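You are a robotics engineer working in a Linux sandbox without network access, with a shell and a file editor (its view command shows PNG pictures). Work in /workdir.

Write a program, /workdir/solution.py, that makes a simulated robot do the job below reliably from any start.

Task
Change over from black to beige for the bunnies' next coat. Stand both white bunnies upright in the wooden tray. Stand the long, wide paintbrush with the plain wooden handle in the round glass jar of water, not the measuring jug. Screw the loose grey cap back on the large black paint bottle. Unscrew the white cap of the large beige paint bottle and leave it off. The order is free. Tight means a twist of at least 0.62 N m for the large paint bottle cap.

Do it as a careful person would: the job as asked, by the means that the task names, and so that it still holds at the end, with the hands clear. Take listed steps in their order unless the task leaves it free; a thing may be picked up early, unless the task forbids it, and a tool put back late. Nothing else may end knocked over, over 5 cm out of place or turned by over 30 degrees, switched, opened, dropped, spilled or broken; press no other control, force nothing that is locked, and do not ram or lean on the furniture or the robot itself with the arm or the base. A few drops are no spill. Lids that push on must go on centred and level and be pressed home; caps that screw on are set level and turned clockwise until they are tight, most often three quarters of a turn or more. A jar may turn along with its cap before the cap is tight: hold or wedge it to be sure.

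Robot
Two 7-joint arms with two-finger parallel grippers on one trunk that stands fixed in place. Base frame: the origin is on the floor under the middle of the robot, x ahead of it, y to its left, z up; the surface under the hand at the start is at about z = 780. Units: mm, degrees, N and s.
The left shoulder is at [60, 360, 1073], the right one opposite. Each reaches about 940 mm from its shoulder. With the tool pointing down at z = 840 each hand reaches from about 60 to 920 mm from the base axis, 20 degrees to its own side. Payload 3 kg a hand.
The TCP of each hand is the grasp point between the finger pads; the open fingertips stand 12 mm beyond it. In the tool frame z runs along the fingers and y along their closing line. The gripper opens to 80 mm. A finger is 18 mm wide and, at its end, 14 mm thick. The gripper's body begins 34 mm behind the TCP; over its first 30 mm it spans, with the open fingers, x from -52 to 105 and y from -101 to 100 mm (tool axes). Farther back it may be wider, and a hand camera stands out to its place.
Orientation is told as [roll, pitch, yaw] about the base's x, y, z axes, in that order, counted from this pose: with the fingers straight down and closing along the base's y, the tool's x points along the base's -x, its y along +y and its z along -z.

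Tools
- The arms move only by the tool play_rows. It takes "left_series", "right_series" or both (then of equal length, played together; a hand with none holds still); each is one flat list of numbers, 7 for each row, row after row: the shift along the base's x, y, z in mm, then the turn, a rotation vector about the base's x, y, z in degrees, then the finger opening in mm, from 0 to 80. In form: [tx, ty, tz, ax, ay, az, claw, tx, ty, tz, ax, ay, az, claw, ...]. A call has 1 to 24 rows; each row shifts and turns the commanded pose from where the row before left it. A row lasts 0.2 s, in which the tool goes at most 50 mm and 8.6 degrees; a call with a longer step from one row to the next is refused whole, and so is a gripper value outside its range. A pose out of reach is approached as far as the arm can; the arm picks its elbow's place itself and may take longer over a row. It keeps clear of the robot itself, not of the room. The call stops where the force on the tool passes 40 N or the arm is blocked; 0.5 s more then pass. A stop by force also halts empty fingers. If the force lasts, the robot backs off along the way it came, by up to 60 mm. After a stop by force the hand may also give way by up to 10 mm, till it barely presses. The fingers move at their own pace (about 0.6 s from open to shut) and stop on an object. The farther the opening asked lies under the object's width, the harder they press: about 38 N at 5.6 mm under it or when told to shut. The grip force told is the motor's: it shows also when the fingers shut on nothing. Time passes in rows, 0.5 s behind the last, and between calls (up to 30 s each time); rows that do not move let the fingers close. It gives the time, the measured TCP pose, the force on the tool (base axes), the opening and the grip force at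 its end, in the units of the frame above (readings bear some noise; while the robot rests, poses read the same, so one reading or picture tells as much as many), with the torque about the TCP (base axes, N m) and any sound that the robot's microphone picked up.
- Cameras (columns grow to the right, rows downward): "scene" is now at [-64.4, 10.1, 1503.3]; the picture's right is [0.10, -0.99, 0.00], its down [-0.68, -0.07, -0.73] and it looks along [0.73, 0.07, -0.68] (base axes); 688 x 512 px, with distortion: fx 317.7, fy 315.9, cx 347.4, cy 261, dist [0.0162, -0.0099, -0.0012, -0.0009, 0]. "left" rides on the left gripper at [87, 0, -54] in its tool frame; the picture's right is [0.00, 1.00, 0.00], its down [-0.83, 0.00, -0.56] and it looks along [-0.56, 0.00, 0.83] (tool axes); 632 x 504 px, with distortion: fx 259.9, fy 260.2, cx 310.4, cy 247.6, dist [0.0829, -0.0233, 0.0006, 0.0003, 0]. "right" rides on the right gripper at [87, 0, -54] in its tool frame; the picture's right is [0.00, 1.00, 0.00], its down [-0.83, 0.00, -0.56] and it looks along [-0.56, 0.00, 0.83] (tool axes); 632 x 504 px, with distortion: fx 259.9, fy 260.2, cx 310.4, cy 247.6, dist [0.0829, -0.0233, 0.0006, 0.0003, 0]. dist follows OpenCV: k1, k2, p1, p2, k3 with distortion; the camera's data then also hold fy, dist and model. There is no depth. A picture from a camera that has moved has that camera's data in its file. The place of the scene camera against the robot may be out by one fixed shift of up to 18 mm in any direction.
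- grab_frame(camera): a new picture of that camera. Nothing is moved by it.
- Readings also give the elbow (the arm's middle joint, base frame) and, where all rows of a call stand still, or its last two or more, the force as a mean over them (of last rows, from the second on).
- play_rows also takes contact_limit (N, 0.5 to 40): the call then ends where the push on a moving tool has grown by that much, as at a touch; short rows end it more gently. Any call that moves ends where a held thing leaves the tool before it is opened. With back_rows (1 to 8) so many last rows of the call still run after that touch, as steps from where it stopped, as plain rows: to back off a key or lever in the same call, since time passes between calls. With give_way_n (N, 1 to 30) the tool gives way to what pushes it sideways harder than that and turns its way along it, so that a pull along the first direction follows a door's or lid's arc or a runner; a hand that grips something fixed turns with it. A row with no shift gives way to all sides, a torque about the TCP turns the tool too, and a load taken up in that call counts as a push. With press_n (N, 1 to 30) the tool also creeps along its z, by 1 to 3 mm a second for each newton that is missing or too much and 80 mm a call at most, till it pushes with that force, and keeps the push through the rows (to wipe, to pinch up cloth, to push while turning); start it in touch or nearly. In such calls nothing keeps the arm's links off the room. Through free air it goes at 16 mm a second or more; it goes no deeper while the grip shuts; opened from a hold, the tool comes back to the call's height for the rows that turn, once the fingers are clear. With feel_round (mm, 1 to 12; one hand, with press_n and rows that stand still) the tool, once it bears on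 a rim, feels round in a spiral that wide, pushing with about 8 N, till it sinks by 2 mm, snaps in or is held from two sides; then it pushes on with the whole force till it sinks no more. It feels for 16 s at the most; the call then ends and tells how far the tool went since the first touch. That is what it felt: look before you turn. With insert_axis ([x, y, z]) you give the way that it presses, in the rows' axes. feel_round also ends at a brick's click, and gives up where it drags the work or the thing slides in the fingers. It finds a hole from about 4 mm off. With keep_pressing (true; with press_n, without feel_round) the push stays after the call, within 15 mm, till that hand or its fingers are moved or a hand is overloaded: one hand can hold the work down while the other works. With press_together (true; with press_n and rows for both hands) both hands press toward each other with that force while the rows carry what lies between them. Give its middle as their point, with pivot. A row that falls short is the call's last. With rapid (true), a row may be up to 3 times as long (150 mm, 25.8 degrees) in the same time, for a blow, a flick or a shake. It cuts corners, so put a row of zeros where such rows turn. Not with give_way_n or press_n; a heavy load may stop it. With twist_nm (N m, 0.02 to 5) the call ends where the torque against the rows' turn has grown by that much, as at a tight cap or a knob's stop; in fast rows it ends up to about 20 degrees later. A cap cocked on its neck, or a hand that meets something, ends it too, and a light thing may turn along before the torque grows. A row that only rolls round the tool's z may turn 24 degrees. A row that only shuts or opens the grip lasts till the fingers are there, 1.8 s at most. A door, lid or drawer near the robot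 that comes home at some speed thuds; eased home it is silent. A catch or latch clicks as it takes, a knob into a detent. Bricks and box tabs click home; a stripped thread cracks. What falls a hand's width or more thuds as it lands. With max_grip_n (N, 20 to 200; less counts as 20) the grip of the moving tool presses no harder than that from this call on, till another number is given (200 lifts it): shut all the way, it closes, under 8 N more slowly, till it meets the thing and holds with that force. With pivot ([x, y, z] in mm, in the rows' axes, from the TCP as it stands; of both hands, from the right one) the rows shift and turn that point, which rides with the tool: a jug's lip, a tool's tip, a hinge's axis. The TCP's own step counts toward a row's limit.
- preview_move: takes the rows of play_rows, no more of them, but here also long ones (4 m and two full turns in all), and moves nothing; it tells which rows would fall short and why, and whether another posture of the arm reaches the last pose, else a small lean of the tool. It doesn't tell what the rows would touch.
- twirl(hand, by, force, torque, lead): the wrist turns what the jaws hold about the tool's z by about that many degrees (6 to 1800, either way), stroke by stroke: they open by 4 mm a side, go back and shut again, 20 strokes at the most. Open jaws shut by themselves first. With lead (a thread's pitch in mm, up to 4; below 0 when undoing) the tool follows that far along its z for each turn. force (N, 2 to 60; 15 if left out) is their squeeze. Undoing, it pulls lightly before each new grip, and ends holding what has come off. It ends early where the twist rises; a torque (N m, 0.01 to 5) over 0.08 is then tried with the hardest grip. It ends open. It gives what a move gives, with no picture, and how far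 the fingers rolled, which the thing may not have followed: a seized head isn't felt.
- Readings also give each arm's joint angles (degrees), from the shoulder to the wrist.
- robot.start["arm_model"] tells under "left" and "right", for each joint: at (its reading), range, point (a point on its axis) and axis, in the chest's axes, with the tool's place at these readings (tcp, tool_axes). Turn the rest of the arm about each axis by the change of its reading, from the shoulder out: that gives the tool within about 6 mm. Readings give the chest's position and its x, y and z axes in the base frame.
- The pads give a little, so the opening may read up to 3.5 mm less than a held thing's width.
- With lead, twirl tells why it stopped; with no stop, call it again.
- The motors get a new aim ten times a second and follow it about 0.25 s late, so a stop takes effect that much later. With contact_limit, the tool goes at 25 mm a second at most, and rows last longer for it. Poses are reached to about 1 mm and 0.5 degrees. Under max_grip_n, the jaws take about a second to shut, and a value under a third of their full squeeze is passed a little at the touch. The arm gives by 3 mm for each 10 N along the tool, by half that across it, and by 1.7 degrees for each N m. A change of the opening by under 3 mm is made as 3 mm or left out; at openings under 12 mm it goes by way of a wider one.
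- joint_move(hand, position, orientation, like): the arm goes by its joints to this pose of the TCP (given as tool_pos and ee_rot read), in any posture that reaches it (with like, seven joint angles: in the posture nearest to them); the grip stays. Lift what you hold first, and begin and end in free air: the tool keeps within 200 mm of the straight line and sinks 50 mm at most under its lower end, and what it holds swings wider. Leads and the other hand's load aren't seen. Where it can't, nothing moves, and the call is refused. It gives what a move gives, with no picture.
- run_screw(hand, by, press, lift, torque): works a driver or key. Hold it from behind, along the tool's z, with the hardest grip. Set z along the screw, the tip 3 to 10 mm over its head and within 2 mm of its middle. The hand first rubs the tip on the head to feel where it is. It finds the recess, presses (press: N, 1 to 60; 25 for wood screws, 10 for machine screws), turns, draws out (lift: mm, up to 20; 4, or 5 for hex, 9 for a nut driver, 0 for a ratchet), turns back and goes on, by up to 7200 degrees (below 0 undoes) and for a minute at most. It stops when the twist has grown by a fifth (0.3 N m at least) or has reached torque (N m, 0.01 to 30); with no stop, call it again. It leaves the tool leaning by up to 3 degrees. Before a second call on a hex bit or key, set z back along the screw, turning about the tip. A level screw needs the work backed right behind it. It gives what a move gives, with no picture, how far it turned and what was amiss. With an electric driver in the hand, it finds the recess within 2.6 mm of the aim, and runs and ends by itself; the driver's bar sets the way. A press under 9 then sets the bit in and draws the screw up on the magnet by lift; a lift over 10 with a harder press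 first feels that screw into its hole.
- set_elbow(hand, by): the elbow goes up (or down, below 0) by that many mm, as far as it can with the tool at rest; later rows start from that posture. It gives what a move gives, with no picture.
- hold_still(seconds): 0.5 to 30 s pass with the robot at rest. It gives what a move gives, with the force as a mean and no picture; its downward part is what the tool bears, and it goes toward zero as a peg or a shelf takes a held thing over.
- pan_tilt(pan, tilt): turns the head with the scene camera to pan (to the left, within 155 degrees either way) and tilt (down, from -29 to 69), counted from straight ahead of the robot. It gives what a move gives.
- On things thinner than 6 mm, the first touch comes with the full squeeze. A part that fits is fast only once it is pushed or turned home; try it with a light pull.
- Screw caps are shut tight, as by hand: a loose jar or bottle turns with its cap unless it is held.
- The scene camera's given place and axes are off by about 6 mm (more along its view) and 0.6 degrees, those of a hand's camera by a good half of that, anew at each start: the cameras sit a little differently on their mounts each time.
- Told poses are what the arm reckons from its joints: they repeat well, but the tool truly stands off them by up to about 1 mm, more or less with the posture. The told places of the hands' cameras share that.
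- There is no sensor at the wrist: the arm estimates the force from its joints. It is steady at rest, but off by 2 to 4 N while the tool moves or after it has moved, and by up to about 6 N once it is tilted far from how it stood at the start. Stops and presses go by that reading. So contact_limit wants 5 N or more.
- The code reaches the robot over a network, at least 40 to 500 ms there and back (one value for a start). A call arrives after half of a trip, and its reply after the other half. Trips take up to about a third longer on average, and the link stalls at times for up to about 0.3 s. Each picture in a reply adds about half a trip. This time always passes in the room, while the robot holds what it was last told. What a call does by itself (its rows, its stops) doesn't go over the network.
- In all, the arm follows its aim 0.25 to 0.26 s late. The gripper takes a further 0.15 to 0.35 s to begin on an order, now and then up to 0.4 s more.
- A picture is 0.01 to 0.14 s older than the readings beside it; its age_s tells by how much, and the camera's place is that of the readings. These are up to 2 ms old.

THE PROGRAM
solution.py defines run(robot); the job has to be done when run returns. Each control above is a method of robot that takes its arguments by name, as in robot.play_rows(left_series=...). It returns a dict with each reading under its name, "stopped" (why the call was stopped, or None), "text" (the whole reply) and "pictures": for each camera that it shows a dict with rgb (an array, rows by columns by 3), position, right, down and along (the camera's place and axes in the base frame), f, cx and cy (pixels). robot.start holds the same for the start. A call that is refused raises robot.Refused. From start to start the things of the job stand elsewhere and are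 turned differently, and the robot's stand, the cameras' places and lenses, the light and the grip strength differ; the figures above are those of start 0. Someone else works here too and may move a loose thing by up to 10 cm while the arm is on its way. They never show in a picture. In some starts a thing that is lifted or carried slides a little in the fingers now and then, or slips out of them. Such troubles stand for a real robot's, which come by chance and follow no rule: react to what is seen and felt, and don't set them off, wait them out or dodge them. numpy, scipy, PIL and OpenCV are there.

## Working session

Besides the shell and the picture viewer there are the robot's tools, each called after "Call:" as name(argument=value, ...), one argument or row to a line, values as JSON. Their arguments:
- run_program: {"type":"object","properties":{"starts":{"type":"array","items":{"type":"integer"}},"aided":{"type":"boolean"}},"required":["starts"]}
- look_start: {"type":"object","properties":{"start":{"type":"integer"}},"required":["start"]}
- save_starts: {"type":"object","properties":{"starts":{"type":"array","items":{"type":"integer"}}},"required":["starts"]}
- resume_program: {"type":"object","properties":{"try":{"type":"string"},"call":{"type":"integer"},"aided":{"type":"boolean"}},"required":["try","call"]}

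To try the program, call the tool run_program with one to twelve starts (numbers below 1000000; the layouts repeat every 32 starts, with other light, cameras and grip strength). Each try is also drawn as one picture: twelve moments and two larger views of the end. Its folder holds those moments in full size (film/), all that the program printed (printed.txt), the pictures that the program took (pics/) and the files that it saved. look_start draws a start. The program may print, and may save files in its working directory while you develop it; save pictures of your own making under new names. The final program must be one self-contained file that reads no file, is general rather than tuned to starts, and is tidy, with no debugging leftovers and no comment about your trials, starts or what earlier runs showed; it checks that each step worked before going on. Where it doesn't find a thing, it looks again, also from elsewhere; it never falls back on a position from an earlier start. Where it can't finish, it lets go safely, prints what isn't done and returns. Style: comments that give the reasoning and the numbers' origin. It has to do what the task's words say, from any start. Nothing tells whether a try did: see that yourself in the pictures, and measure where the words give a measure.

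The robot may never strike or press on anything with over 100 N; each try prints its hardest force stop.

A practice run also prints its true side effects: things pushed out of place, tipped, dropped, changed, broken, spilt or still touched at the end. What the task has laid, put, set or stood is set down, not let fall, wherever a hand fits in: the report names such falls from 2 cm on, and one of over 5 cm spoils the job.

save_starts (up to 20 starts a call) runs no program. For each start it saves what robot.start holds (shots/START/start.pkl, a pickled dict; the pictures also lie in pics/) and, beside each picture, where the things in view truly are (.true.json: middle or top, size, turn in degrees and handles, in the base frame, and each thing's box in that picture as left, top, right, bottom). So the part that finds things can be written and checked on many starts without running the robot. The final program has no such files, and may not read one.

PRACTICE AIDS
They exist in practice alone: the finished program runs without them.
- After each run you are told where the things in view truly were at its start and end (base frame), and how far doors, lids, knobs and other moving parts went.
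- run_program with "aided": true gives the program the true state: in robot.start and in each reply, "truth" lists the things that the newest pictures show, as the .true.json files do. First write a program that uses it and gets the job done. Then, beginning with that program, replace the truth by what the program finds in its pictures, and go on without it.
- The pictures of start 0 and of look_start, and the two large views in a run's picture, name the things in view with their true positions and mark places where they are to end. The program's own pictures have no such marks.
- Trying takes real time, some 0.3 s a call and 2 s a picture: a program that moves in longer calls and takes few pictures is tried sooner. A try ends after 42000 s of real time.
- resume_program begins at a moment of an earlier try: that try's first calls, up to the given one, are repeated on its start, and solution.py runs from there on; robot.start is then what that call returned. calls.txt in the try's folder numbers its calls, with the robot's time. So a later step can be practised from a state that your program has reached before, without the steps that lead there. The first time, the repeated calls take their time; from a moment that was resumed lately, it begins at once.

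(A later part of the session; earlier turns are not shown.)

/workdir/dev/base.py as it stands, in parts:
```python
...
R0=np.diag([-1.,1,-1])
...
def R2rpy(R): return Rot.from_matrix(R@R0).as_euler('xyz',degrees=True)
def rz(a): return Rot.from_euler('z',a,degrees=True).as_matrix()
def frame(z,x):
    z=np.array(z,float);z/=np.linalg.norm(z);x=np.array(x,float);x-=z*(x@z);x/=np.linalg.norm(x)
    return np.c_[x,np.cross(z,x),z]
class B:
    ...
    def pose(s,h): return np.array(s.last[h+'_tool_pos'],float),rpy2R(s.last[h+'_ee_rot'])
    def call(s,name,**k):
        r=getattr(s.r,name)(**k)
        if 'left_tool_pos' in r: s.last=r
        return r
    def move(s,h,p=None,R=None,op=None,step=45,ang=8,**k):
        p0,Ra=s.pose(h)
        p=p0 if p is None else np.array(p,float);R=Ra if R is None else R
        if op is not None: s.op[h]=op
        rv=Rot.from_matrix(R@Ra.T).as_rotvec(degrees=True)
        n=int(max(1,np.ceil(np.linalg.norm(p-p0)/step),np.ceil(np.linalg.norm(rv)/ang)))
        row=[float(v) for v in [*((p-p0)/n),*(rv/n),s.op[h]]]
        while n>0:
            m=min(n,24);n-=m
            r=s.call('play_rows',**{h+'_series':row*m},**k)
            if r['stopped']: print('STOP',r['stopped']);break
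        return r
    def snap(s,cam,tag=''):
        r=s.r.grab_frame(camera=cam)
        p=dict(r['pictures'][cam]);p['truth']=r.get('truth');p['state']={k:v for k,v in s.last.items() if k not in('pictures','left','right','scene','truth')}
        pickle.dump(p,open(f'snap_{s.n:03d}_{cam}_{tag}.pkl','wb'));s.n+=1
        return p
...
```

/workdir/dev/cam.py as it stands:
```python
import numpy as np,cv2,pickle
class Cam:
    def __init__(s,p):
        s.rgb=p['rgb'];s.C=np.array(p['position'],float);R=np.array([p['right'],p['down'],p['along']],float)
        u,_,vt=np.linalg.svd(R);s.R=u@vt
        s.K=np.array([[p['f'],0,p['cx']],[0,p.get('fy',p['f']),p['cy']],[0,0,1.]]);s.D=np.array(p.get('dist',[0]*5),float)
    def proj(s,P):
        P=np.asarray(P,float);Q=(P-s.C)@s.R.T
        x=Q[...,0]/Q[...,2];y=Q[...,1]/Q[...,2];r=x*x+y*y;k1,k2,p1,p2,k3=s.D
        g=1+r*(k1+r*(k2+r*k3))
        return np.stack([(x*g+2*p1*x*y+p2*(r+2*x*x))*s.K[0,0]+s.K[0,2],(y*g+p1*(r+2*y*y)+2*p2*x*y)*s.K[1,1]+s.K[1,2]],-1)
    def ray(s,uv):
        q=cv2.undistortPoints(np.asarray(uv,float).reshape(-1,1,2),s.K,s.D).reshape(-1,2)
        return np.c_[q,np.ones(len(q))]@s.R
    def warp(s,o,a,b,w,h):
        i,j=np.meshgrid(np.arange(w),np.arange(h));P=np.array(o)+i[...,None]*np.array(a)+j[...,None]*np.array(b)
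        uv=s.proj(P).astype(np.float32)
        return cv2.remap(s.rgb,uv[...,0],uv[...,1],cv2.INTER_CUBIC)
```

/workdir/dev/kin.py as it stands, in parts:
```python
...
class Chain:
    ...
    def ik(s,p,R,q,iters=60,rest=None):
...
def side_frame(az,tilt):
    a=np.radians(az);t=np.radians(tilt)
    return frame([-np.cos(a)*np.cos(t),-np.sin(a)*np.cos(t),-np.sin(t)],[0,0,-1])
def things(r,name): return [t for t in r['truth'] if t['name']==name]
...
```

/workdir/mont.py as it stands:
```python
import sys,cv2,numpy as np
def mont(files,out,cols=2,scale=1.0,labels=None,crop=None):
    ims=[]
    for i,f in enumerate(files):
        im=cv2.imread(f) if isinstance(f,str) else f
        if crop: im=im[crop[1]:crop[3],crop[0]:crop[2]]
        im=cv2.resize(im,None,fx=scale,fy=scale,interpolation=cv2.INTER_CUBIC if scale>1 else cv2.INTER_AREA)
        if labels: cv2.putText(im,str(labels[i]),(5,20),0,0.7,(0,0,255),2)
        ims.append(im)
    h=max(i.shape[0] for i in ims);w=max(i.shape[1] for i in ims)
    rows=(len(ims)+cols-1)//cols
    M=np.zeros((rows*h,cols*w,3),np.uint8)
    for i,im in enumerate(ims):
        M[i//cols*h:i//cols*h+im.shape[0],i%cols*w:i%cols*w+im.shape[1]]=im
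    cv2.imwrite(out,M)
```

View /workdir/v/m0.png

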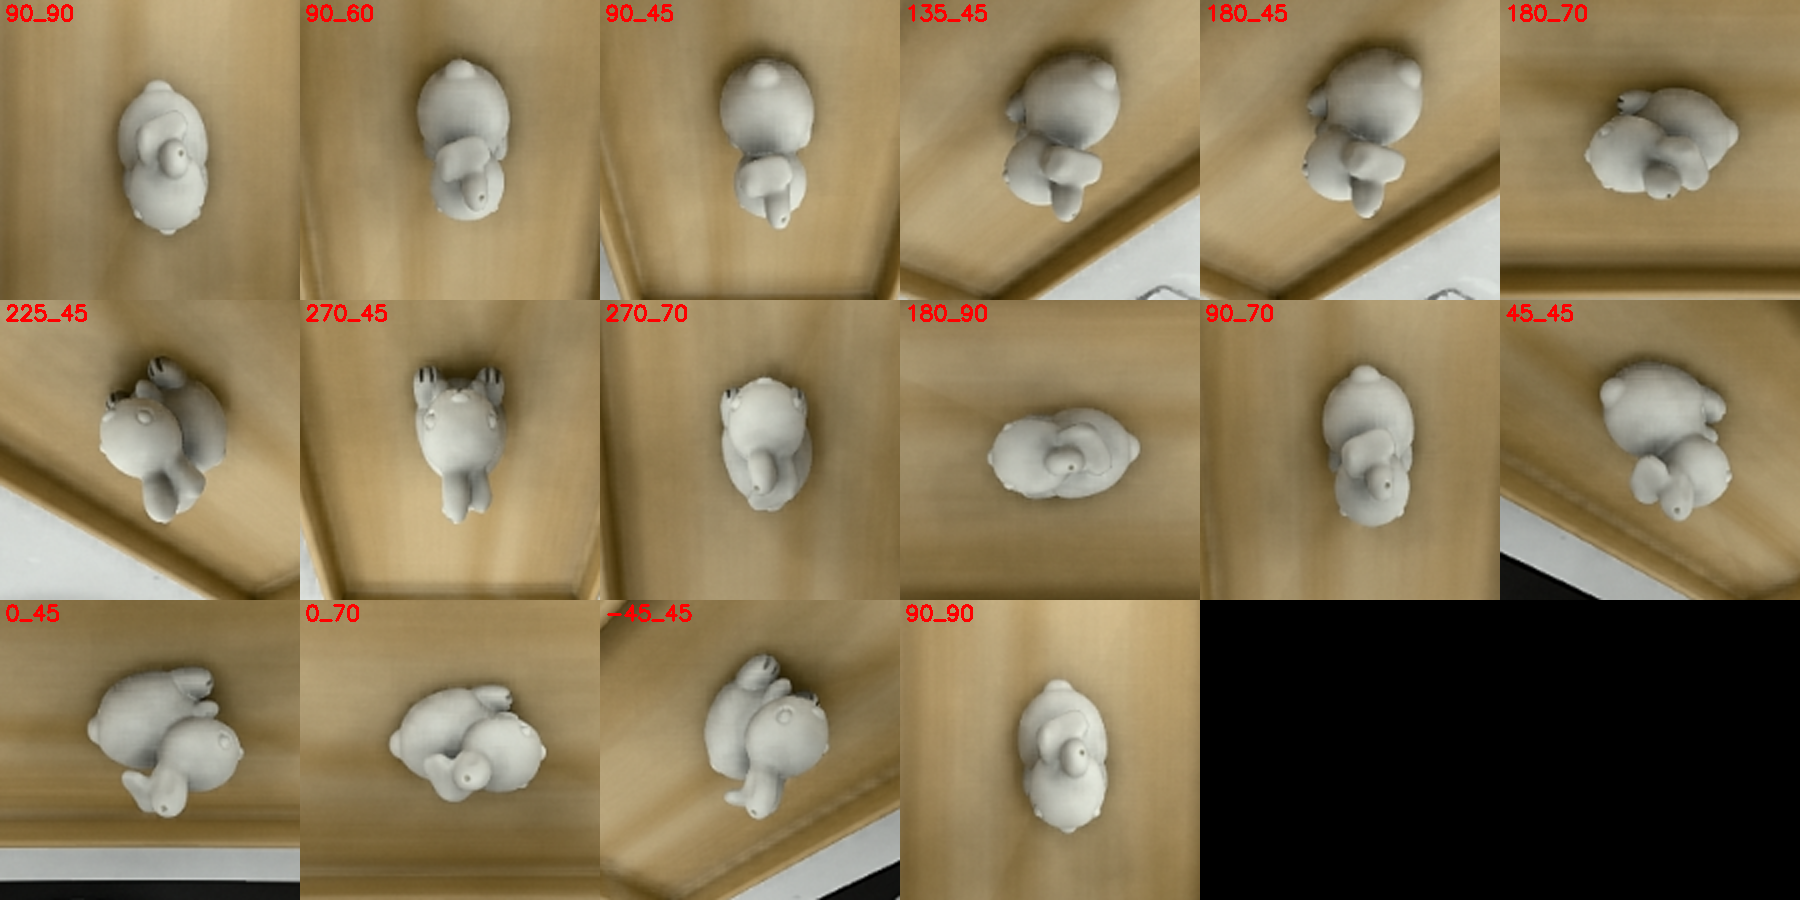

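View /workdir/v/m1.png

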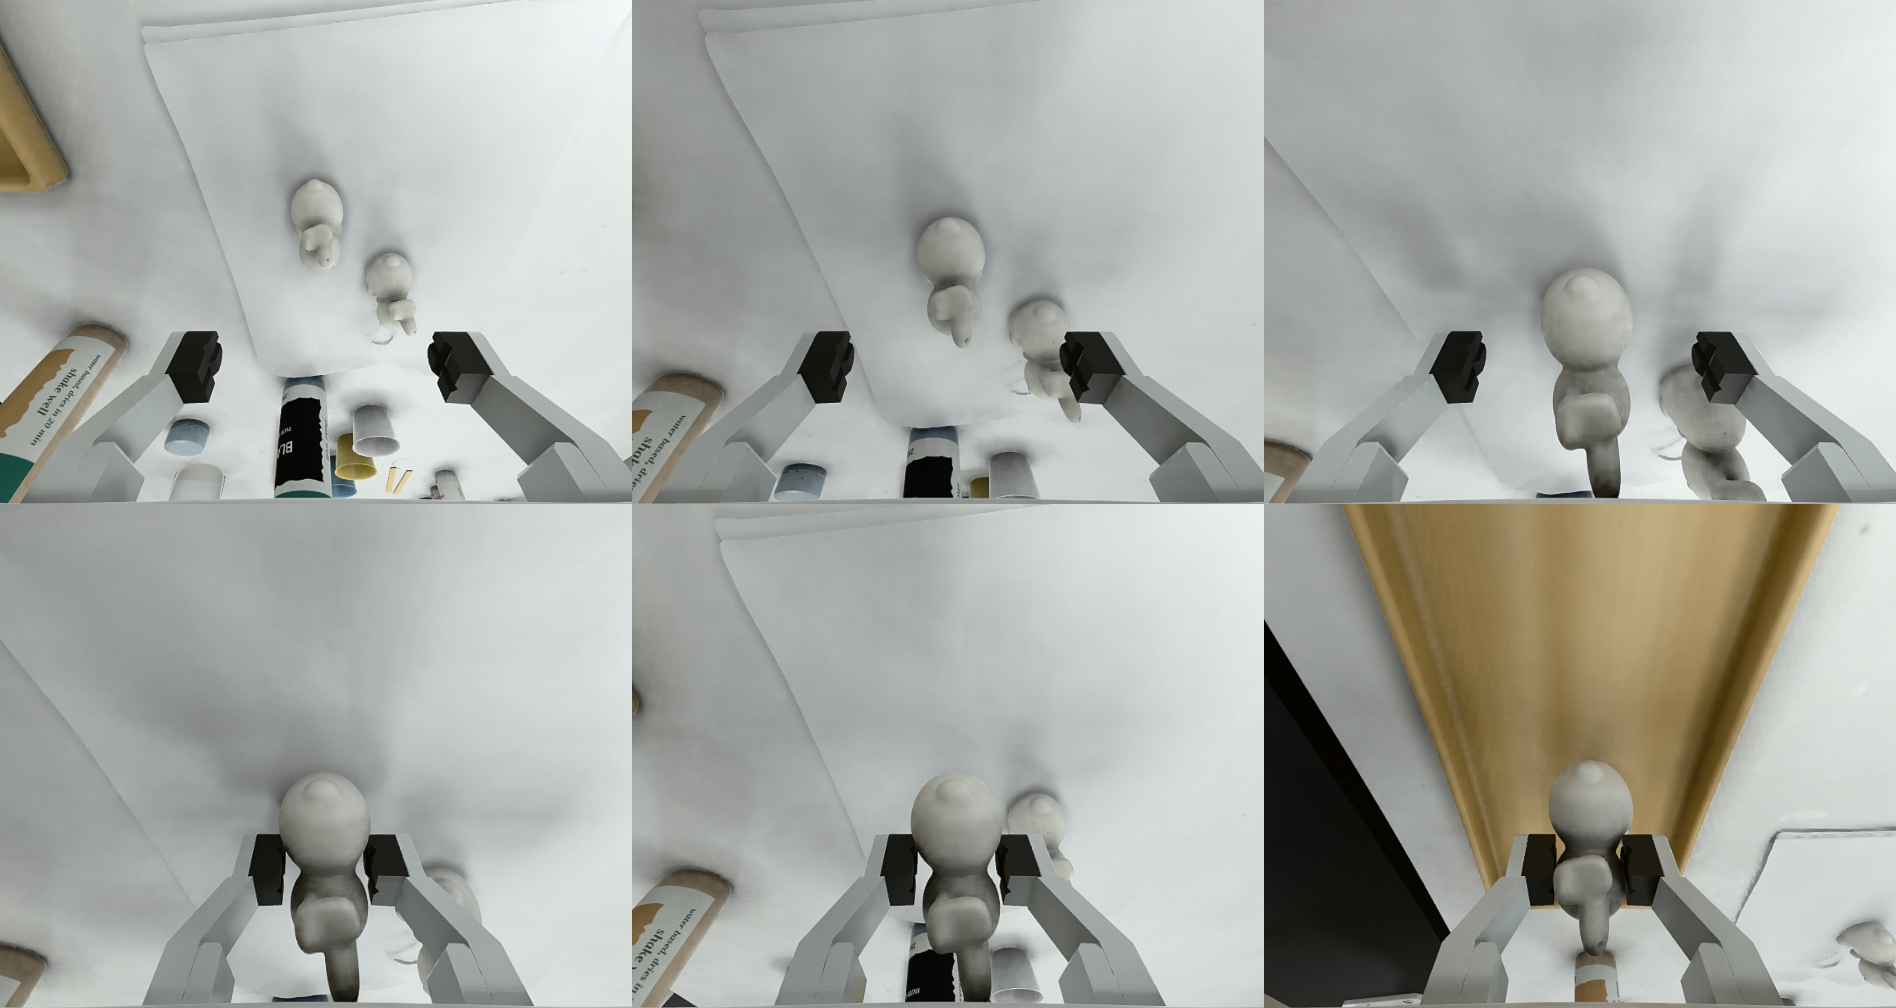

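```bash
cd /workdir; cat > dev/calib.py <<'E'
import numpy as np,cv2,itertools
from scipy.spatial.transform import Rotation as Rot
from scipy.optimize import least_squares
from cam import Cam
def corrected(p,x):
    c=Cam(p);c.C=c.C+x[:3]@c.R;c.R=Rot.from_rotvec(x[3:],degrees=True).as_matrix()@c.R;return c
def calibrate(pics,verbose=True):
    sift=cv2.SIFT_create(1500,contrastThreshold=0.015);F=[]
    for p in pics:
        g=cv2.cvtColor(p['rgb'],cv2.COLOR_RGB2GRAY);m=np.zeros(g.shape,np.uint8);m[:int(p['cy']+0.27*p['f'])]=1
        k,d=sift.detectAndCompute(g,m);c=Cam(p)
        F.append((c.ray(np.array([a.pt for a in k]))@c.R.T,d,c))
    M=[]
    for i,j in itertools.combinations(range(len(pics)),2):
        if np.linalg.norm(F[i][2].C-F[j][2].C)<30: continue
        for a,b in cv2.BFMatcher().knnMatch(F[i][1],F[j][1],k=2):
            if a.distance<0.75*b.distance: M.append((i,j,F[i][0][a.queryIdx],F[j][0][a.trainIdx]))
    I,J,A,Bv=[np.array(v) for v in zip(*M)]
    Rs=np.array([f[2].R for f in F]);Cs=np.array([f[2].C for f in F])
    def res(x):
        dR=Rot.from_rotvec(x[3:],degrees=True).as_matrix();R=dR@Rs;C=Cs+x[:3]@Rs
        a=np.einsum('ni,nij->nj',A,R[I]);b=np.einsum('ni,nij->nj',Bv,R[J]);t=C[J]-C[I]
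        return (np.cross(a,b)*t).sum(1)/np.sqrt((np.cross(t,a)**2).sum(1)+(np.cross(t,b)**2).sum(1))*260
    k=np.abs(res(np.zeros(6)))<10;I,J,A,Bv=I[k],J[k],A[k],Bv[k]
    x=np.zeros(6)
    for sc in (3,1,.5):
        s=least_squares(lambda x:np.r_[res(x),x[:3]/3,x[3:]/.4],x,loss='cauchy',f_scale=sc);x=s.x
    if verbose: print(len(M),k.sum(),'inl',(np.abs(res(x))<1).sum(),'med',np.median(np.abs(res(np.zeros(6)))).round(2),np.median(np.abs(res(x))).round(2),x.round(2),np.sqrt(np.diag(np.linalg.inv(s.jac.T@s.jac))).round(2))
    return x
E
cat > dev/t.py <<'E'
import sys;sys.path[:0]=['.','dev']
from calib import *;from mont import *
import glob,pickle
fs=sorted(glob.glob('runs/005_start0/snap*_b*.pkl'));P=[pickle.load(open(f,'rb')) for f in fs]
x=calibrate(P);calibrate(P[::2]);calibrate(P[1::2])
g=np.mgrid[-36:37,-25:26,0:66].transpose(1,2,3,0).astype(float)
Rb=Rot.from_euler('z',89,degrees=True).as_matrix()
W=g@Rb.T+[362,300,785]
cnt=np.zeros(g.shape[:3])
for p in P:
    c=corrected(p,x);lab=cv2.cvtColor(cv2.GaussianBlur(p['rgb'],(0,0),.7),cv2.COLOR_RGB2HSV)
    s=lab[...,1].astype(np.float32);uv=c.proj(W).astype(np.float32)
    v=cv2.remap(s,uv[...,0].reshape(len(g),-1),uv[...,1].reshape(len(g),-1),cv2.INTER_LINEAR).reshape(cnt.shape)
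    cnt+=v>70
H=cnt<=0;np.save('dev/hull.npy',H)
ims=[]
def show(m): return cv2.cvtColor(cv2.resize((m*255).astype(np.uint8),None,fx=5,fy=5,interpolation=0),cv2.COLOR_GRAY2BGR)
ims.append(show(H.sum(1).T[::-1]/40));ims.append(show(H.sum(0).T[::-1]/60));ims.append(show((H*g[...,2]).max(2).T/65))
mont(ims,'v/m0.png',cols=3)
np.set_printoptions(linewidth=250)
print('x   ',np.arange(-36,37,3))
for z in range(63,-1,-3): print('%2d  '%z,H[::3,:,z].sum(1))
E
python3 dev/t.py
```

```text
1615 522 inl 256 med 3.63 1.05 [-4.98  0.73  0.39 -0.09 -0.06 -0.14] [0.47 0.76 3.26 0.16 0.11 0.18]
411 99 inl 41 med 4.03 1.49 [-4.48  0.03  0.09  0.22 -0.06  0.16] [0.77 1.81 3.01 0.48 0.2  0.37]
359 150 inl 74 med 3.77 1.01 [-5.04  0.42  0.06 -0.06 -0.07 -0.18] [0.63 1.09 3.   0.22 0.16 0.29]
x    [-36 -33 -30 -27 -24 -21 -18 -15 -12  -9  -6  -3   0   3   6   9  12  15  18  21  24  27  30  33  36]
63   [0 0 0 0 0 0 0 0 0 0 0 0 0 0 0 0 0 0 0 0 0 0 0 0 0]
60   [0 0 0 0 0 0 0 0 0 0 0 0 0 0 0 0 0 0 0 0 0 0 0 0 0]
57   [0 0 0 0 0 0 0 0 0 0 0 6 6 3 0 0 0 0 0 0 0 0 0 0 0]
54   [ 0  0  0  0  0  0  0  0  0  0  5  9 10  6  0  0  0  0  0  0  0  0  0  0  0]
51   [ 0  0  0  0  0  0  0  0  0  0  8 12 11 11  5  0  0  0  0  0  0  0  0  0  0]
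48   [ 0  0  0  0  0  0  0  0  0  2  9 13 16 15 14 12  0  0  0  0  0  0  0  0  0]
45   [ 0  0  0  0  0  0  0  4  7  7 10 14 17 17 16 17 10  0  0  0  0  0  0  0  0]
42   [ 0  0  0  0  0  0  8 14 14 14 12 16 17 18 14 14 10  0  0  0  0  0  0  0  0]
39   [ 0  0  0  0  0 11 16 20 20 20 18 18 18 17 14 14  5  2  0  0  0  0  0  0  0]
36   [ 0  0  0  0 12 20 23 25 25 25 24 23 22 18 14 15  3  2  0  0  0  0  0  0  0]
33   [ 0  0  0  2 16 23 25 27 27 27 25 24 23 20 17 11 11  1  0  0  0  0  0  0  0]
30   [ 0  0  0  8 18 24 25 28 27 27 25 22 20 20 19 15 16 12  0  0  0  0  0  0  0]
27   [ 0  0  0  8 17 20 24 26 27 26 23 21 20 26 18 20 20 16 12  0  0  0  0  0  0]
24   [ 0  0  0  2 13 17 21 22 24 24 19 20 27 24 24 25 24 21 18 13  0  0  0  0  0]
21   [ 0  0  0  0  8 13 17 19 21 17 17 25 30 28 29 29 27 25 22 17  9  0  0  0  0]
18   [ 0  0  0  0  1  9 13 17 17 16 21 27 30 31 32 32 30 28 25 21 13  6  0  0  0]
15   [ 0  0  0  0  0  1 13 15 14 17 21 23 29 33 33 33 32 30 27 23 15  9  0  0  0]
12   [ 0  0  0  0  0  0 11 10 16 18 19 21 27 32 34 34 32 30 28 23 16  9  0  0  0]
 9   [ 0  0  0  0  0  0  4 10 25 22 17 17 24 30 34 32 31 28 26 20 13  4  0  0  0]
 6   [ 0  0  0  0  0  0  1 18 29 24 18 15 17 25 29 31 29 26 22 16  9  0  0  0  0]
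 3   [ 0  0  0  0  0  0  4 12 24 24 17 13 14 18 23 26 26 23 18 11  0  0  0  0  0]
 0   [ 0  0  0  0  0  0  0  4 17 21 15 16 10 12 17 19 22 18 12  3  0  0  0  0  0]
```

View /workdir/v/m0.png

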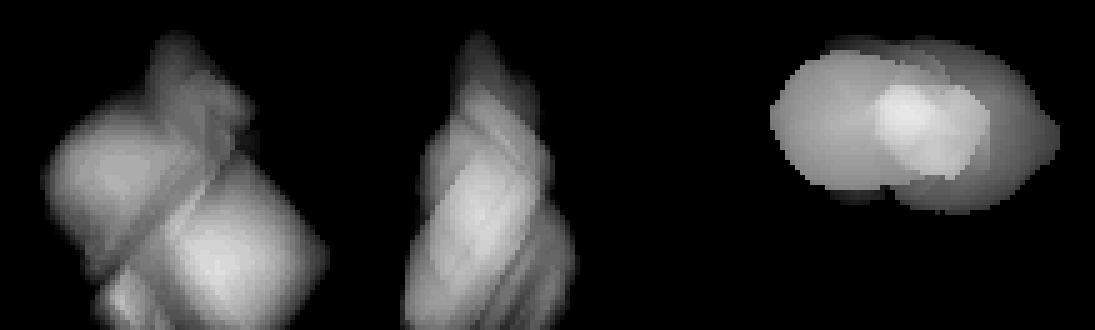

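```bash
cd /workdir; python3 - <<'E'
s=open('dev/base.py').read()
s=s.replace("s.n=0\n","s.n=0;s.cmd={h:s.pose(h) for h in s.op};s.ch={h:Chain(robot.start['arm_model'][h],np.array(robot.start['chest position'])) for h in s.op}\n")
s=s.replace("p0,Ra=s.pose(h)","p0,Ra=s.cmd[h]")
s=s.replace("""            if r['stopped']: print('STOP',r['stopped']);break
""","""            if r['stopped']: print('STOP',r['stopped'][:90]);break
        s.cmd[h]=(p,R)
        if r['stopped'] or np.linalg.norm(s.pose(h)[0]-p)>6:
            s.cmd[h]=s.pose(h)
            if not r['stopped']: print('SHORT',r['text'].split('head pan')[1])
""")
s+='''    def jm(s,h,p,R):
        sg=1 if h=='left' else -1;ch=s.ch[h]
        seeds=np.array([[20,10,0,120,a,60,cc] for a in(-70,0,70) for cc in (-120,0,90)],float)
        q,ok=ch.ik(np.array(p,float),R,seeds);m=np.minimum(q-ch.lo,ch.hi-q).min(1)*ok;q=q[m.argmax()]
        r=s.call('joint_move',hand=h,position=list(map(float,p)),orientation=list(map(float,R2rpy(R))),like=list(map(float,q)))
        s.cmd[h]=(np.array(p,float),R);return r
    def sh(s,h,t=''):
        l=s.last;print(t,l['time'],l[h+'_tool_pos'],l[h+'_ee_rot'],'F',l[h+'_ft_force'],'T',l[h+'_torque'],l[h+'_opening'],l[h+'_grip_force'],l['text'].split('head pan')[1].split('\\n')[1:])
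    def tr(s,name,cam='scene'):
        p=s.snap(cam);print('   ',[(t['centre'],t['yaw'],t['tilt']) for t in p['truth'] if t['name']==name and 'centre' in t]);return [t for t in p['truth'] if t['name']==name]
'''
open('dev/base.py','w').write(s)
E
cat > dev/e4.py <<'E'
def run(robot):
    b=B(robot)
    cap=np.array([420,-200.]);c=np.array([577,-98.])
    az=110;R=side_frame(az,20);u=-np.r_[R[:2,2]/np.linalg.norm(R[:2,2]),0]
    g=np.r_[c,868]+5*u
    b.jm('left',g+40*u+[0,0,200],R)
    b.move('left',g+40*u,R);b.move('left',g,R,step=10);b.move('left',op=0);b.show('grip')
    Rt=rz(az)@R0
    b.move('right',[*cap,1000],Rt);b.move('right',[*cap,860],Rt);b.snap('right');b.move('right',[*cap,796],Rt,step=20);b.snap('right')
    b.move('right',op=0);b.sh('right','grip');b.snap('right')
    b.move('right',[*cap,990],Rt,step=25);b.move('right',[*c,990],rz(az+45)@R0,step=25);b.snap('right')
    b.move('right',[*c,950]);b.snap('right');b.sh('right')
    b.move('right',[*c,915],step=3,contact_limit=7);b.sh('right','touch');b.tr('large paint bottle cap','right')
    for k in range(7):
        for j in range(3):
            r=b.call('play_rows',right_series=[0,0,0,0,0,-5,0]*6+[0]*14,press_n=8,twist_nm=0.8);b.sh('right','turn');print('        L',r['left_torque'],r['left_ee_rot'])
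            if r['stopped']:break
        b.tr('large paint bottle cap','right')
        b.cmd['right']=b.pose('right')
        if r['stopped']:
            for j in range(8):
                r=b.call('play_rows',right_series=[0,0,0,0,0,-2,0]+[0]*21);b.sh('right','more');print('        L',r['left_torque'],r['left_ee_rot'])
            b.cmd['right']=b.pose('right')
            b.tr('large paint bottle cap','right');b.tr('large paint bottle','right')
            break
        b.move('right',op=62)
        b.move('right',[*c,923],rz(az+45)@R0,ang=20);b.move('right',op=0)
    b.move('right',op=80);b.move('right',[*c,1050]);b.snap('right');b.move('right',[450,-350,1050],R0)
    b.move('left',op=80);b.move('left',g+40*u);b.move('left',g+40*u+[0,0,200]);b.jm('left',[450,350,1100],R0)
    # brush
    m=np.array([535,-306,785.]);d=np.array([np.cos(np.radians(82)),np.sin(np.radians(82)),0]);tip=m+129.5*d
    gp=tip-165*d;gp[2]=793.5
    Rb=frame([0,0,-1],d)
    b.move('right',gp+[0,0,150],Rb,op=40);b.snap('right');b.move('right',gp+[0,0,15]);b.move('right',gp,step=3,contact_limit=8);b.snap('right')
    b.move('right',op=0);b.sh('right','brush');b.move('right',gp+[0,0,200],step=20);b.tr('wide flat paintbrush','right');b.sh('right')
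    jar=np.array([400,-360,780.])
    e=np.array([0,1.,0]);lean=np.radians(30);dd=e*np.sin(lean)+[0,0,-np.cos(lean)]
    Rj=frame(np.cross(dd,np.cross([0,0,1],e)),dd)
    if Rj[2,2]>0: Rj=frame(-Rj[:,2],dd)
    tp=jar+e*24+[0,0,10]
    tcp=tp-165*dd-8.5*Rj[:,2]*0.8
    print(R2rpy(Rj),tcp)
    b.move('right',tcp-130*dd,Rj,step=25);b.sh('right');b.tr('wide flat paintbrush');b.snap('right')
    b.move('right',tcp-10*dd,step=15);b.sh('right');b.tr('wide flat paintbrush');b.snap('right')
    b.move('right',tcp,step=2,contact_limit=5);b.sh('right');b.tr('wide flat paintbrush')
    b.move('right',op=40);b.tr('wide flat paintbrush');b.move('right',b.cmd['right'][0]-60*Rj[:,2]);b.tr('wide flat paintbrush');b.snap('right');b.move('right',b.cmd['right'][0]+[0,0,100])
    # bunnies
    for t,goal,dx,f in zip(things(robot.start,'bunny figurine'),[(360,250),(360,370)],(-12,-7),(38,38)):
        c=np.array(t['centre']);a=np.radians(t['yaw']);c[:2]+=dx*np.array([np.cos(a),np.sin(a)])
        R=rz(t['yaw']-180)@R0
        b.move('left',[c[0],c[1],900],R,op=56)
        b.move('left',[c[0],c[1],808],R,contact_limit=8);b.sh('left','down')
        r=b.move('left',op=0,max_grip_n=200);b.sh('left','grip');b.snap('left')
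        b.move('left',[c[0],c[1],853],R,step=15);b.sh('left','up');b.tr('bunny figurine','left')
        b.move('left',[*goal,853],R,step=20);b.sh('left','up');b.tr('bunny figurine','left')
        r=b.move('left',[*goal,805],R,step=3,contact_limit=6);b.sh('left','touch');b.tr('bunny figurine','left')
        b.move('left',op=56)
        b.move('left',[*goal,900],R);b.tr('bunny figurine','left')
E
cat dev/base.py dev/kin.py dev/e4.py > solution.py
```

```text
(no output)
```

Call:
run_program(
  starts=[0],
  aided=true,
)

```text
start 0: the program ran to its end; ended at 178 s after 114 calls; force stops 0; side effects: none; picture: runs/006_start0/film.png
truly, at the start (base frame, mm): bunny figurine middle [591.0, 127.0, 810.0], turned 90.0 degrees; wooden tray top [360.0, 300.0, 785.0], turned -90.0 degrees; bunny figurine middle [650.0, 68.0, 810.0], turned 91.0 degrees; wide flat paintbrush middle [535.0, -306.0, 785.0], turned 82.0 degrees; rinse jar middle [400.0, -360.0, 828.0], turned -90.0 degrees; large paint bottle middle [577.0, -98.0, 851.0], turned -112.0 degrees; large paint bottle middle [380.0, -10.0, 851.0], turned -90.0 degrees; large paint bottle cap middle [380.0, -10.0, 919.0], turned -90.0 degrees; lower palette sheet middle [627.0, 90.0, 780.0], its own corners [[505.0, 226.0, 783.0], [518.0, -39.0, 781.0], [742.0, -41.0, 780.0], [735.0, 240.0, 786.0]], 100% lying open; upper palette sheet middle [631.0, 83.0, 781.0], its own corners [[504.0, 220.0, 783.0], [535.0, -63.0, 786.0], [749.0, -54.0, 785.0], [734.0, 238.0, 787.0]], 100% lying open; wooden tray middle [360.0, 300.0, 791.0], turned -90.0 degrees; paint cup middle [625.0, -320.0, 798.0], turned -90.0 degrees; large paint bottle cap middle [420.0, -200.0, 792.0], turned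 -90.0 degrees; paint cup middle [645.0, -245.0, 798.0], turned -90.0 degrees; banding wheel plate middle [600.0, 445.0, 820.0], turned to 0.0 degrees (shut 0.0, open 360.0); small paint bottle cap middle [810.0, -365.0, 865.0], turned -76.0 degrees
truly, at the end (base frame, mm): bunny figurine middle [360.0, 262.0, 815.0], turned 89.0 degrees; wooden tray top [360.0, 300.0, 785.0], turned -90.0 degrees; bunny figurine middle [360.0, 378.0, 815.0], turned 90.0 degrees; wide flat paintbrush middle [393.0, -399.0, 892.0], turned 83.0 degrees; rinse jar middle [397.0, -361.0, 828.0], turned -89.0 degrees; large paint bottle middle [578.0, -98.0, 851.0], turned -127.0 degrees; large paint bottle middle [380.0, -10.0, 851.0], turned -90.0 degrees; wooden tray middle [360.0, 300.0, 791.0], turned -90.0 degrees; banding wheel plate middle [600.0, 445.0, 820.0], turned to 0.0 degrees (shut 0.0, open 360.0); banding wheel middle [600.0, 445.0, 797.0], turned -90.0 degrees; large paint bottle cap middle [578.0, -98.0, 919.0], turned -69.0 degrees; large paint bottle cap middle [380.0, -10.0, 919.0], turned -90.0 degrees; lower palette sheet middle [627.0, 90.0, 780.0], its own corners [[505.0, 226.0, 783.0], [518.0, -39.0, 781.0], [742.0, -41.0, 780.0], [735.0, 240.0, 786.0]], 100% lying open; upper palette sheet middle [631.0, 83.0, 781.0], its own corners [[504.0, 220.0, 783.0], [535.0, -63.0, 786.0], [749.0, -54.0, 785.0], [734.0, 238.0, 787.0]], 100% lying open; paint cup middle [663.0, -168.0, 798.0], turned -90.0 degrees; cleaning rag middle [583.0, -637.0, 781.0], its own corners [[491.0, -558.0, 781.0], [503.0, -725.0, 781.0], [670.0, -714.0, 783.0], [658.0, -547.0, 781.0]], 100% lying open
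truly, parts that move: banding wheel plate turns from 0 (shut) to 360 (open) degrees: 0 at the start, 0 to 0 on the way, 0 at the end
 944.1] [3.4, -59.9, -93.8] F [0.2, -0.6, -2.6] T [-0.41, -0.09, -0.11] 7.9 37.7 []
    [([402.0, -407.0, 908.0], 86.0, 57)]
 127.7 [401.5, -414.9, 936.3] [3.4, -59.8, -93.9] F [-0.7, -0.8, -2.1] T [-0.32, -0.1, -0.05] 7.9 38.3 []
    [([403.0, -403.0, 901.0], 86.0, 57)]
    [([393.0, -399.0, 892.0], 83.0, 56)]
    [([393.0, -399.0, 892.0], 83.0, 56)]
down 140.2 [591.9, 114.4, 807.5] [0.0, 0.0, -90.0] F [-0.7, 0.7, 1.8] T [-0.1, -0.13, 0.26] 56.0 0.1 []
grip 142.3 [591.9, 114.4, 807.8] [0.0, 0.0, -90.0] F [-0.5, 0.9, 1.4] T [-0.13, -0.1, 0.23] 25.7 37.6 []
up 143.9 [591.0, 115.0, 852.1] [0.0, 0.0, -90.0] F [-0.5, 0.0, -0.3] T [-0.01, -0.09, 0.04] 25.7 37.5 []
    [([590.0, 128.0, 855.0], 89.0, 1), ([650.0, 68.0, 810.0], 91.0, 0)]
up 147.7 [360.6, 249.4, 852.2] [0.0, 0.0, -90.0] F [0.1, -0.6, 0.6] T [0.08, -0.1, 0.11] 25.7 38.8 []
    [([360.0, 262.0, 855.0], 89.0, 1), ([650.0, 68.0, 810.0], 91.0, 0)]
STOP stopped in row 15 (left hand): the force on the tool changed by as much as was asked; the 
touch 151.8 [360.8, 249.0, 812.5] [0.0, 0.0, -90.0] F [-0.9, -0.7, -1.0] T [-0.02, -0.03, 0.19] 25.7 38.2 ["stopped in row 15 (left hand): the force on the tool changed by as much as was asked; the commanded pose now lies on the row's line, as far along as the tool got"]
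    [([360.0, 262.0, 815.0], 89.0, 1), ([650.0, 68.0, 810.0], 91.0, 0)]
    [([360.0, 262.0, 815.0], 89.0, 0), ([650.0, 68.0, 810.0], 91.0, 0)]
down 162.9 [650.3, 60.9, 808.4] [0.2, 0.0, -89.1] F [-0.1, 0.8, 0.4] T [-0.05, 0.0, 0.21] 55.7 0.0 []
grip 164.2 [650.3, 61.5, 807.7] [0.2, 0.0, -89.0] F [-0.1, 0.6, 1.0] T [-0.01, -0.01, 0.22] 29.4 38.2 []
up 165.8 [650.1, 61.3, 852.7] [0.2, 0.0, -89.0] F [-0.6, 1.7, -3.0] T [-0.21, -0.03, 0.06] 25.5 38.6 []
    [([360.0, 262.0, 815.0], 89.0, 0), ([650.0, 70.0, 850.0], 90.0, 2)]
up 171.3 [360.1, 368.7, 852.8] [-0.1, 0.0, -89.1] F [0.1, -1.5, -2.0] T [0.12, 0.09, 0.08] 25.5 37.9 []
    [([360.0, 262.0, 815.0], 89.0, 0), ([359.0, 378.0, 850.0], 90.0, 2)]
STOP stopped in row 14 (left hand): the force on the tool changed by as much as was asked; the 
touch 175.0 [360.3, 369.5, 817.7] [-0.1, -0.1, -89.0] F [-0.6, 0.7, 0.0] T [-0.15, -0.04, 0.11] 25.6 37.9 ["stopped in row 14 (left hand): the force on the tool changed by as much as was asked; the commanded pose now lies on the row's line, as far along as the tool got"]
    [([360.0, 262.0, 815.0], 89.0, 0), ([359.0, 378.0, 815.0], 90.0, 1)]
    [([360.0, 262.0, 815.0], 89.0, 0), ([360.0, 378.0, 815.0], 90.0, 0)]
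```

```bash
cd /workdir; cut -c1-200 runs/006_start0/printed.txt | head -80;  python3 -c "
from mont import *
import glob,pickle
fs=sorted(glob.glob('runs/006_start0/snap*.pkl'));print([f[20:] for f in fs])
"
```

```text
grip t 9.8 
   left [575.1, -93.5, 867.9] [-0.3, -70.2, -69.8] F[1.8, 3.0, 4.7] T[0.34, 0.24, -0.28] op 47.9 g 36.6 q[31.0, 34.1, 5.6, 112.7, 130.8, 42.9, -156.1] 
   right [510.5, -325.2, 1181.4] [0.0, 0.0, 0.0] F[-0.7, 0.8, -1.0] T[-0.13, -0.08, -0.14] op 80.0 g 0.1 q[-0.5, -19.8, 4.2, 123.3, 1.5, 76.4, 3.1] None
grip 18.9 [419.0, -200.6, 795.2] [-0.1, -0.2, 110.1] F [0.3, -1.1, -0.6] T [0.0, 0.03, -0.07] 51.1 38.8 []
 25.1 [576.4, -97.9, 949.3] [-0.1, 0.1, 155.0] F [-1.8, -0.3, -3.5] T [-0.03, -0.1, -0.14] 51.1 38.3 []
STOP stopped in row 9 (right hand): the force on the tool changed by as much as was asked; the 
touch 28.0 [576.5, -98.4, 926.3] [0.0, 0.0, 155.0] F [-0.3, -1.8, -0.8] T [-0.01, -0.02, -0.05] 51.1 38.2 ["stopped in row 9 (right hand): the force on the tool changed by as much as was asked; the co
    [([577.0, -99.0, 923.0], -45.0, 3), ([380.0, -10.0, 919.0], -90.0, 0)]
turn 30.6 [576.8, -97.5, 925.0] [0.0, -0.2, 125.5] F [-2.6, -1.5, 6.8] T [0.11, -0.1, -0.14] 51.1 38.1 []
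        L [0.32, 0.19, -0.33] [0.1, -70.3, -70.3]
turn 32.9 [577.1, -97.4, 924.7] [0.2, -0.2, 95.0] F [-3.0, -2.6, 10.3] T [0.15, 0.06, -0.12] 51.1 38.1 []
        L [0.18, 0.16, -0.39] [0.0, -70.4, -70.2]
turn 35.2 [577.0, -97.7, 924.5] [0.2, -0.3, 65.0] F [-0.6, 0.0, 8.1] T [-0.14, 0.12, -0.16] 51.1 38.4 []
        L [0.28, 0.1, -0.47] [0.2, -70.4, -70.4]
    [([577.0, -98.0, 921.0], -136.0, 0), ([380.0, -10.0, 919.0], -90.0, 0)]
turn 42.6 [576.6, -97.8, 918.0] [0.1, 0.4, 125.3] F [-5.0, -3.0, 8.4] T [0.13, -0.12, -0.2] 51.0 37.9 []
        L [0.18, 0.26, -0.51] [-0.3, -70.2, -70.0]
turn 44.9 [576.9, -97.6, 917.9] [0.1, 0.4, 95.2] F [-2.0, -1.8, 5.4] T [-0.03, -0.06, -0.2] 51.0 38.3 []
        L [0.36, 0.12, -0.38] [0.0, -70.2, -70.2]
turn 47.2 [577.1, -97.3, 917.6] [0.1, 0.4, 65.3] F [0.6, -1.8, 6.9] T [0.07, 0.1, -0.14] 51.0 37.4 []
        L [0.38, 0.11, -0.48] [0.2, -70.4, -70.4]
    [([577.0, -98.0, 921.0], 135.0, 0), ([380.0, -10.0, 919.0], -90.0, 0)]
SHORT , tilt: [5.8, 43.2]
turn 55.1 [576.7, -98.4, 917.0] [-0.1, 0.0, 124.8] F [-4.0, 0.2, 9.9] T [-0.12, -0.01, -0.14] 50.7 38.2 []
        L [0.48, 0.0, -0.36] [-0.1, -70.2, -70.1]
turn 57.5 [576.7, -98.4, 916.7] [-0.1, -0.1, 94.8] F [-0.6, -0.4, 9.8] T [0.05, 0.4, -0.16] 50.7 37.8 []
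        L [0.64, -0.04, -0.42] [0.2, -70.2, -70.4]
turn 59.8 [576.9, -98.5, 916.5] [0.1, -0.2, 65.2] F [-0.9, 1.1, 6.7] T [-0.05, 0.06, -0.2] 50.7 38.1 []
        L [0.29, 0.0, -0.34] [0.2, -70.2, -70.4]
    [([577.0, -99.0, 920.0], 45.0, 0), ([380.0, -10.0, 919.0], -90.0, 0)]
turn 67.6 [576.8, -98.0, 917.8] [-0.1, 0.1, 124.8] F [-3.4, -0.6, 8.5] T [-0.13, 0.35, -0.07] 50.9 38.2 []
        L [0.53, -0.07, -0.3] [-0.3, -70.1, -69.9]
turn 69.9 [576.6, -98.0, 917.6] [-0.1, 0.1, 94.7] F [-2.5, 0.1, 7.5] T [-0.1, 0.26, -0.06] 50.9 38.7 []
        L [0.46, 0.03, -0.42] [0.5, -70.2, -70.8]
turn 73.0 [577.0, -98.0, 917.3] [-0.1, 0.1, 65.6] F [0.5, -1.2, 5.5] T [0.1, 0.33, 0.36] 50.9 37.9 []
        L [0.33, -0.16, -0.94] [0.9, -70.3, -72.0]
    [([577.0, -99.0, 919.0], -44.0, 1), ([380.0, -10.0, 919.0], -90.0, 0)]
turn 80.6 [577.3, -99.0, 918.3] [-0.1, 0.1, 140.0] F [-0.4, 0.6, -0.5] T [-0.28, 0.01, -0.52] 50.7 37.9 ['stopped in row 4 (right hand): the torque grew by the amount asked; the commanded pose is now 
        L [0.49, 0.05, 0.09] [0.4, -70.4, -71.7]
    [([578.0, -100.0, 919.0], -57.0, 0), ([380.0, -10.0, 919.0], -90.0, 0)]
more 82.4 [577.3, -98.8, 918.3] [-0.1, 0.0, 138.9] F [-1.0, -0.7, -1.1] T [-0.1, 0.06, 0.2] 50.7 37.8 []
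        L [0.42, 0.03, -0.44] [0.3, -70.4, -72.5]
more 83.9 [577.1, -98.8, 918.2] [0.0, 0.0, 137.9] F [-2.1, 0.0, -0.5] T [-0.05, -0.07, 0.59] 50.7 37.7 []
        L [0.54, 0.09, -0.9] [0.1, -70.4, -73.2]
more 85.4 [576.8, -98.8, 918.2] [0.0, 0.0, 136.5] F [-1.0, -0.8, -0.7] T [-0.12, 0.05, 0.96] 50.7 38.3 []
        L [0.43, 0.01, -1.21] [0.1, -70.4, -73.8]
more 86.9 [577.0, -98.7, 918.2] [0.1, 0.0, 134.6] F [-1.0, -2.0, -1.4] T [0.1, -0.04, 1.06] 50.7 37.8 []
        L [0.34, 0.08, -1.39] [-0.1, -70.4, -73.7]
more 88.4 [576.9, -98.7, 918.2] [0.0, 0.0, 132.7] F [0.2, -1.5, -1.5] T [-0.06, 0.09, 0.94] 50.7 38.3 []
        L [0.34, 0.05, -1.39] [0.0, -70.4, -73.9]
more 89.9 [577.1, -98.7, 918.2] [0.0, 0.0, 130.7] F [-0.4, -2.5, -2.1] T [-0.05, 0.07, 1.03] 50.7 37.9 []
        L [0.38, 0.07, -1.36] [-0.1, -70.4, -73.7]
more 91.4 [576.9, -98.6, 918.1] [0.1, 0.0, 128.4] F [0.1, -0.1, -2.9] T [-0.04, 0.15, 0.9] 50.7 37.7 []
        L [0.45, 0.12, -1.3] [0.1, -70.4, -73.7]
more 92.9 [576.5, -98.3, 918.5] [-0.1, 0.0, 126.4] F [-1.8, 1.9, -1.7] T [-0.04, 0.21, 1.03] 50.7 37.5 []
        L [0.53, 0.03, -1.34] [0.6, -70.3, -74.4]
    [([577.0, -99.0, 919.0], -71.0, 0), ([380.0, -10.0, 919.0], -90.0, 0)]
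    [([577.0, -99.0, 852.0], -129.0, 0), ([380.0, -10.0, 851.0], -90.0, 0)]
brush 117.0 [532.3, -342.4, 793.1] [-0.2, 0.2, -100.0] F [-2.2, -1.6, -3.7] T [-0.09, -0.12, -0.21] 7.9 38.0 []
    [([538.0, -306.0, 985.0], 80.0, 1)]
 119.7 [531.9, -342.4, 993.0] [-0.2, 0.2, -100.0] F [-0.9, -1.1, -3.7] T [0.07, 0.01, -0.1] 7.9 38.0 []
[  0. -60. -90.] [ 400.         -412.61102725  936.29419162]
 122.3 [401.5, -479.3, 1048.6] [3.4, -60.0, -93.9] F [-0.2, -1.4, -3.3] T [-0.32, 0.17, -0.27] 7.9 38.2 []
    [([403.0, -467.0, 1012.0], 86.0, 59)]
 125.2 [401.1, -419.5, 944.1] [3.4, -59.9, -93.8] F [0.2, -0.6, -2.6] T [-0.41, -0.09, -0.11] 7.9 37.7 []
    [([402.0, -407.0, 908.0], 86.0, 57)]
 127.7 [401.5, -414.9, 936.3] [3.4, -59.8, -93.9] F [-0.7, -0.8, -2.1] T [-0.32, -0.1, -0.05] 7.9 38.3 []
    [([403.0, -403.0, 901.0], 86.0, 57)]
    [([393.0, -399.0, 892.0], 83.0, 56)]
    [([393.0, -399.0, 892.0], 83.0, 56)]
down 140.2 [591.9, 114.4, 807.5] [0.0, 0.0, -90.0] F [-0.7, 0.7, 1.8] T [-0.1, -0.13, 0.26] 56.0 0.1 []
grip 142.3 [591.9, 114.4, 807.8] [0.0, 0.0, -90.0] F [-0.5, 0.9, 1.4] T [-0.13, -0.1, 0.23] 25.7 37.6 []
up 143.9 [591.0, 115.0, 852.1] [0.0, 0.0, -90.0] F [-0.5, 0.0, -0.3] T [-0.01, -0.09, 0.04] 25.7 37.5 []
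    [([590.0, 128.0, 855.0], 89.0, 1), ([650.0, 68.0, 810.0], 91.0, 0)]
up 147.7 [360.6, 249.4, 852.2] [0.0, 0.0, -90.0] F [0.1, -0.6, 0.6] T [0.08, -0.1, 0.11] 25.7 38.8 []
    [([360.0, 262.0, 855.0], 89.0, 1), ([650.0, 68.0, 810.0], 91.0, 0)]
STOP stopped in row 15 (left hand): the force on the tool changed by as much as was asked; the 
touch 151.8 [360.8, 249.0, 812.5] [0.0, 0.0, -90.0] F [-0.9, -0.7, -1.0] T [-0.02, -0.03, 0.19] 25.7 38.2 ["stopped in row 15 (left hand): the force on the tool changed by as much as was asked; the co
    [([360.0, 262.0, 815.0], 89.0, 1), ([650.0, 68.0, 810.0], 91.0, 0)]
    [([360.0, 262.0, 815.0], 89.0, 0), ([650.0, 68.0, 810.0], 91.0, 0)]
['_000_right_.pkl', '_001_right_.pkl', '_002_right_.pkl', '_003_right_.pkl', '_004_right_.pkl', '_005_right_.pkl', '_006_right_.pkl', '_007_right_.pkl', '_008_right_.pkl', '_009_right_.pkl', '_010_right_.pkl', '_011_right_.pkl', '_012_right_.pkl', '_013_right_.pkl', '_014_right_.pkl', '_015_right_.pkl', '_016_right_.pkl', '_017_scene_.pkl', '_018_right_.pkl', '_019_scene_.pkl', '_020_right_.pkl', '_021_scene_.pkl', '_022_scene_.pkl', '_023_scene_.pkl', '_024_right_.pkl', '_025_left_.pkl', '_026_left_.pkl', '_027_left_.pkl', '_028_left_.pkl', '_029_left_.pkl', '_030_left_.pkl', '_031_left_.pkl', '_032_left_.pkl', '_033_left_.pkl', '_034_left_.pkl']
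```

```bash
cd /workdir; df -h . | tail -1; python3 - <<'E'
s=open('dev/base.py').read()
s=s.replace("""pickle.dump(p,open(f'snap_{s.n:03d}_{cam}_{tag}.pkl','wb'));s.n+=1""","""q={k:v for k,v in p.items() if k!='rgb'};q['cam']=cam;q['tag']=tag;s.meta.append(q);pickle.dump(s.meta,open('meta.pkl','wb'))""")
s=s.replace("s.n=0;","s.n=0;s.meta=[];")
open('dev/base.py','w').write(s)
E
cat > dev/e5.py <<'E'
def ry(a): return Rot.from_euler('y',a,degrees=True).as_matrix()
def run(robot):
    b=B(robot);T={}
    def snap(h,tag):
        p=b.snap(h,tag)
        for t in p['truth']:
            if 'centre' in t: T[(t['name'],tuple(t['centre']))]=t
    def both(pl,Rl):
        rows={}
        tg={'left':(np.array(pl,float),Rl),'right':(np.array(pl)*[1,-1,1.],np.diag([1,-1,1])@Rl@np.diag([1,-1,1]))}
        d={h:np.r_[tg[h][0]-b.cmd[h][0],Rot.from_matrix(tg[h][1]@b.cmd[h][1].T).as_rotvec(degrees=True)] for h in tg}
        n=int(np.ceil(max(max(np.linalg.norm(v[:3])/45,np.linalg.norm(v[3:])/8) for v in d.values())))
        r=b.call('play_rows',**{h+'_series':[float(x) for x in [*(d[h]/n),80]]*n for h in d})
        for h in d:
            b.cmd[h]=tg[h]
            if np.linalg.norm(b.pose(h)[0]-tg[h][0])>4: print('short',h,pl,b.pose(h)[0]);b.cmd[h]=b.pose(h)
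    for p,yaw in [((700,220,1110),-20),((430,190,1110),-20),((420,520,1110),10),((660,520,1110),10)]:
        both(p,rz(yaw)@ry(22)@R0)
        for h in ('left','right'): snap(h,'survey')
    both((420,500,1130),R0)
    print(len(T))
    for (n,c),t in list(T.items()):
        if n not in('bunny figurine','large paint bottle','large paint bottle cap','rinse jar','wide flat paintbrush','wooden tray'): continue
        if n=='large paint bottle cap' and c[2]>900: continue
        h='left' if c[1]>20 or n=='bunny figurine' else 'right';sh=np.array([60,360 if h=='left' else -360])
        u=np.array(c[:2])-sh;dist=np.linalg.norm(u);u=u/dist;v=np.array([-u[1],u[0]]);yaw=np.degrees(np.arctan2(u[1],u[0]))
        z={'large paint bottle':1040,'rinse jar':1000,'wooden tray':1020}.get(n,965)
        b.move(h,[*b.cmd[h][0][:2],max(z,1000)])
        offs=[(0,0),(-50,70),(-50,-70)] if n in('bunny figurine','large paint bottle','rinse jar') else [(0,0),(-50,50)]
        for a,w in offs:
            a+=np.clip(dist,400,760)-dist
            b.move(h,[*(np.array(c[:2])+a*u+w*v),z],rz(yaw)@R0);snap(h,n+str(c))
        b.move(h,[420,500 if h=='left' else -500,1130],R0)
E
cat dev/base.py dev/kin.py dev/e5.py > solution.py
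```

```text
/dev/vda        252G  1.6G   80G   2% /
```

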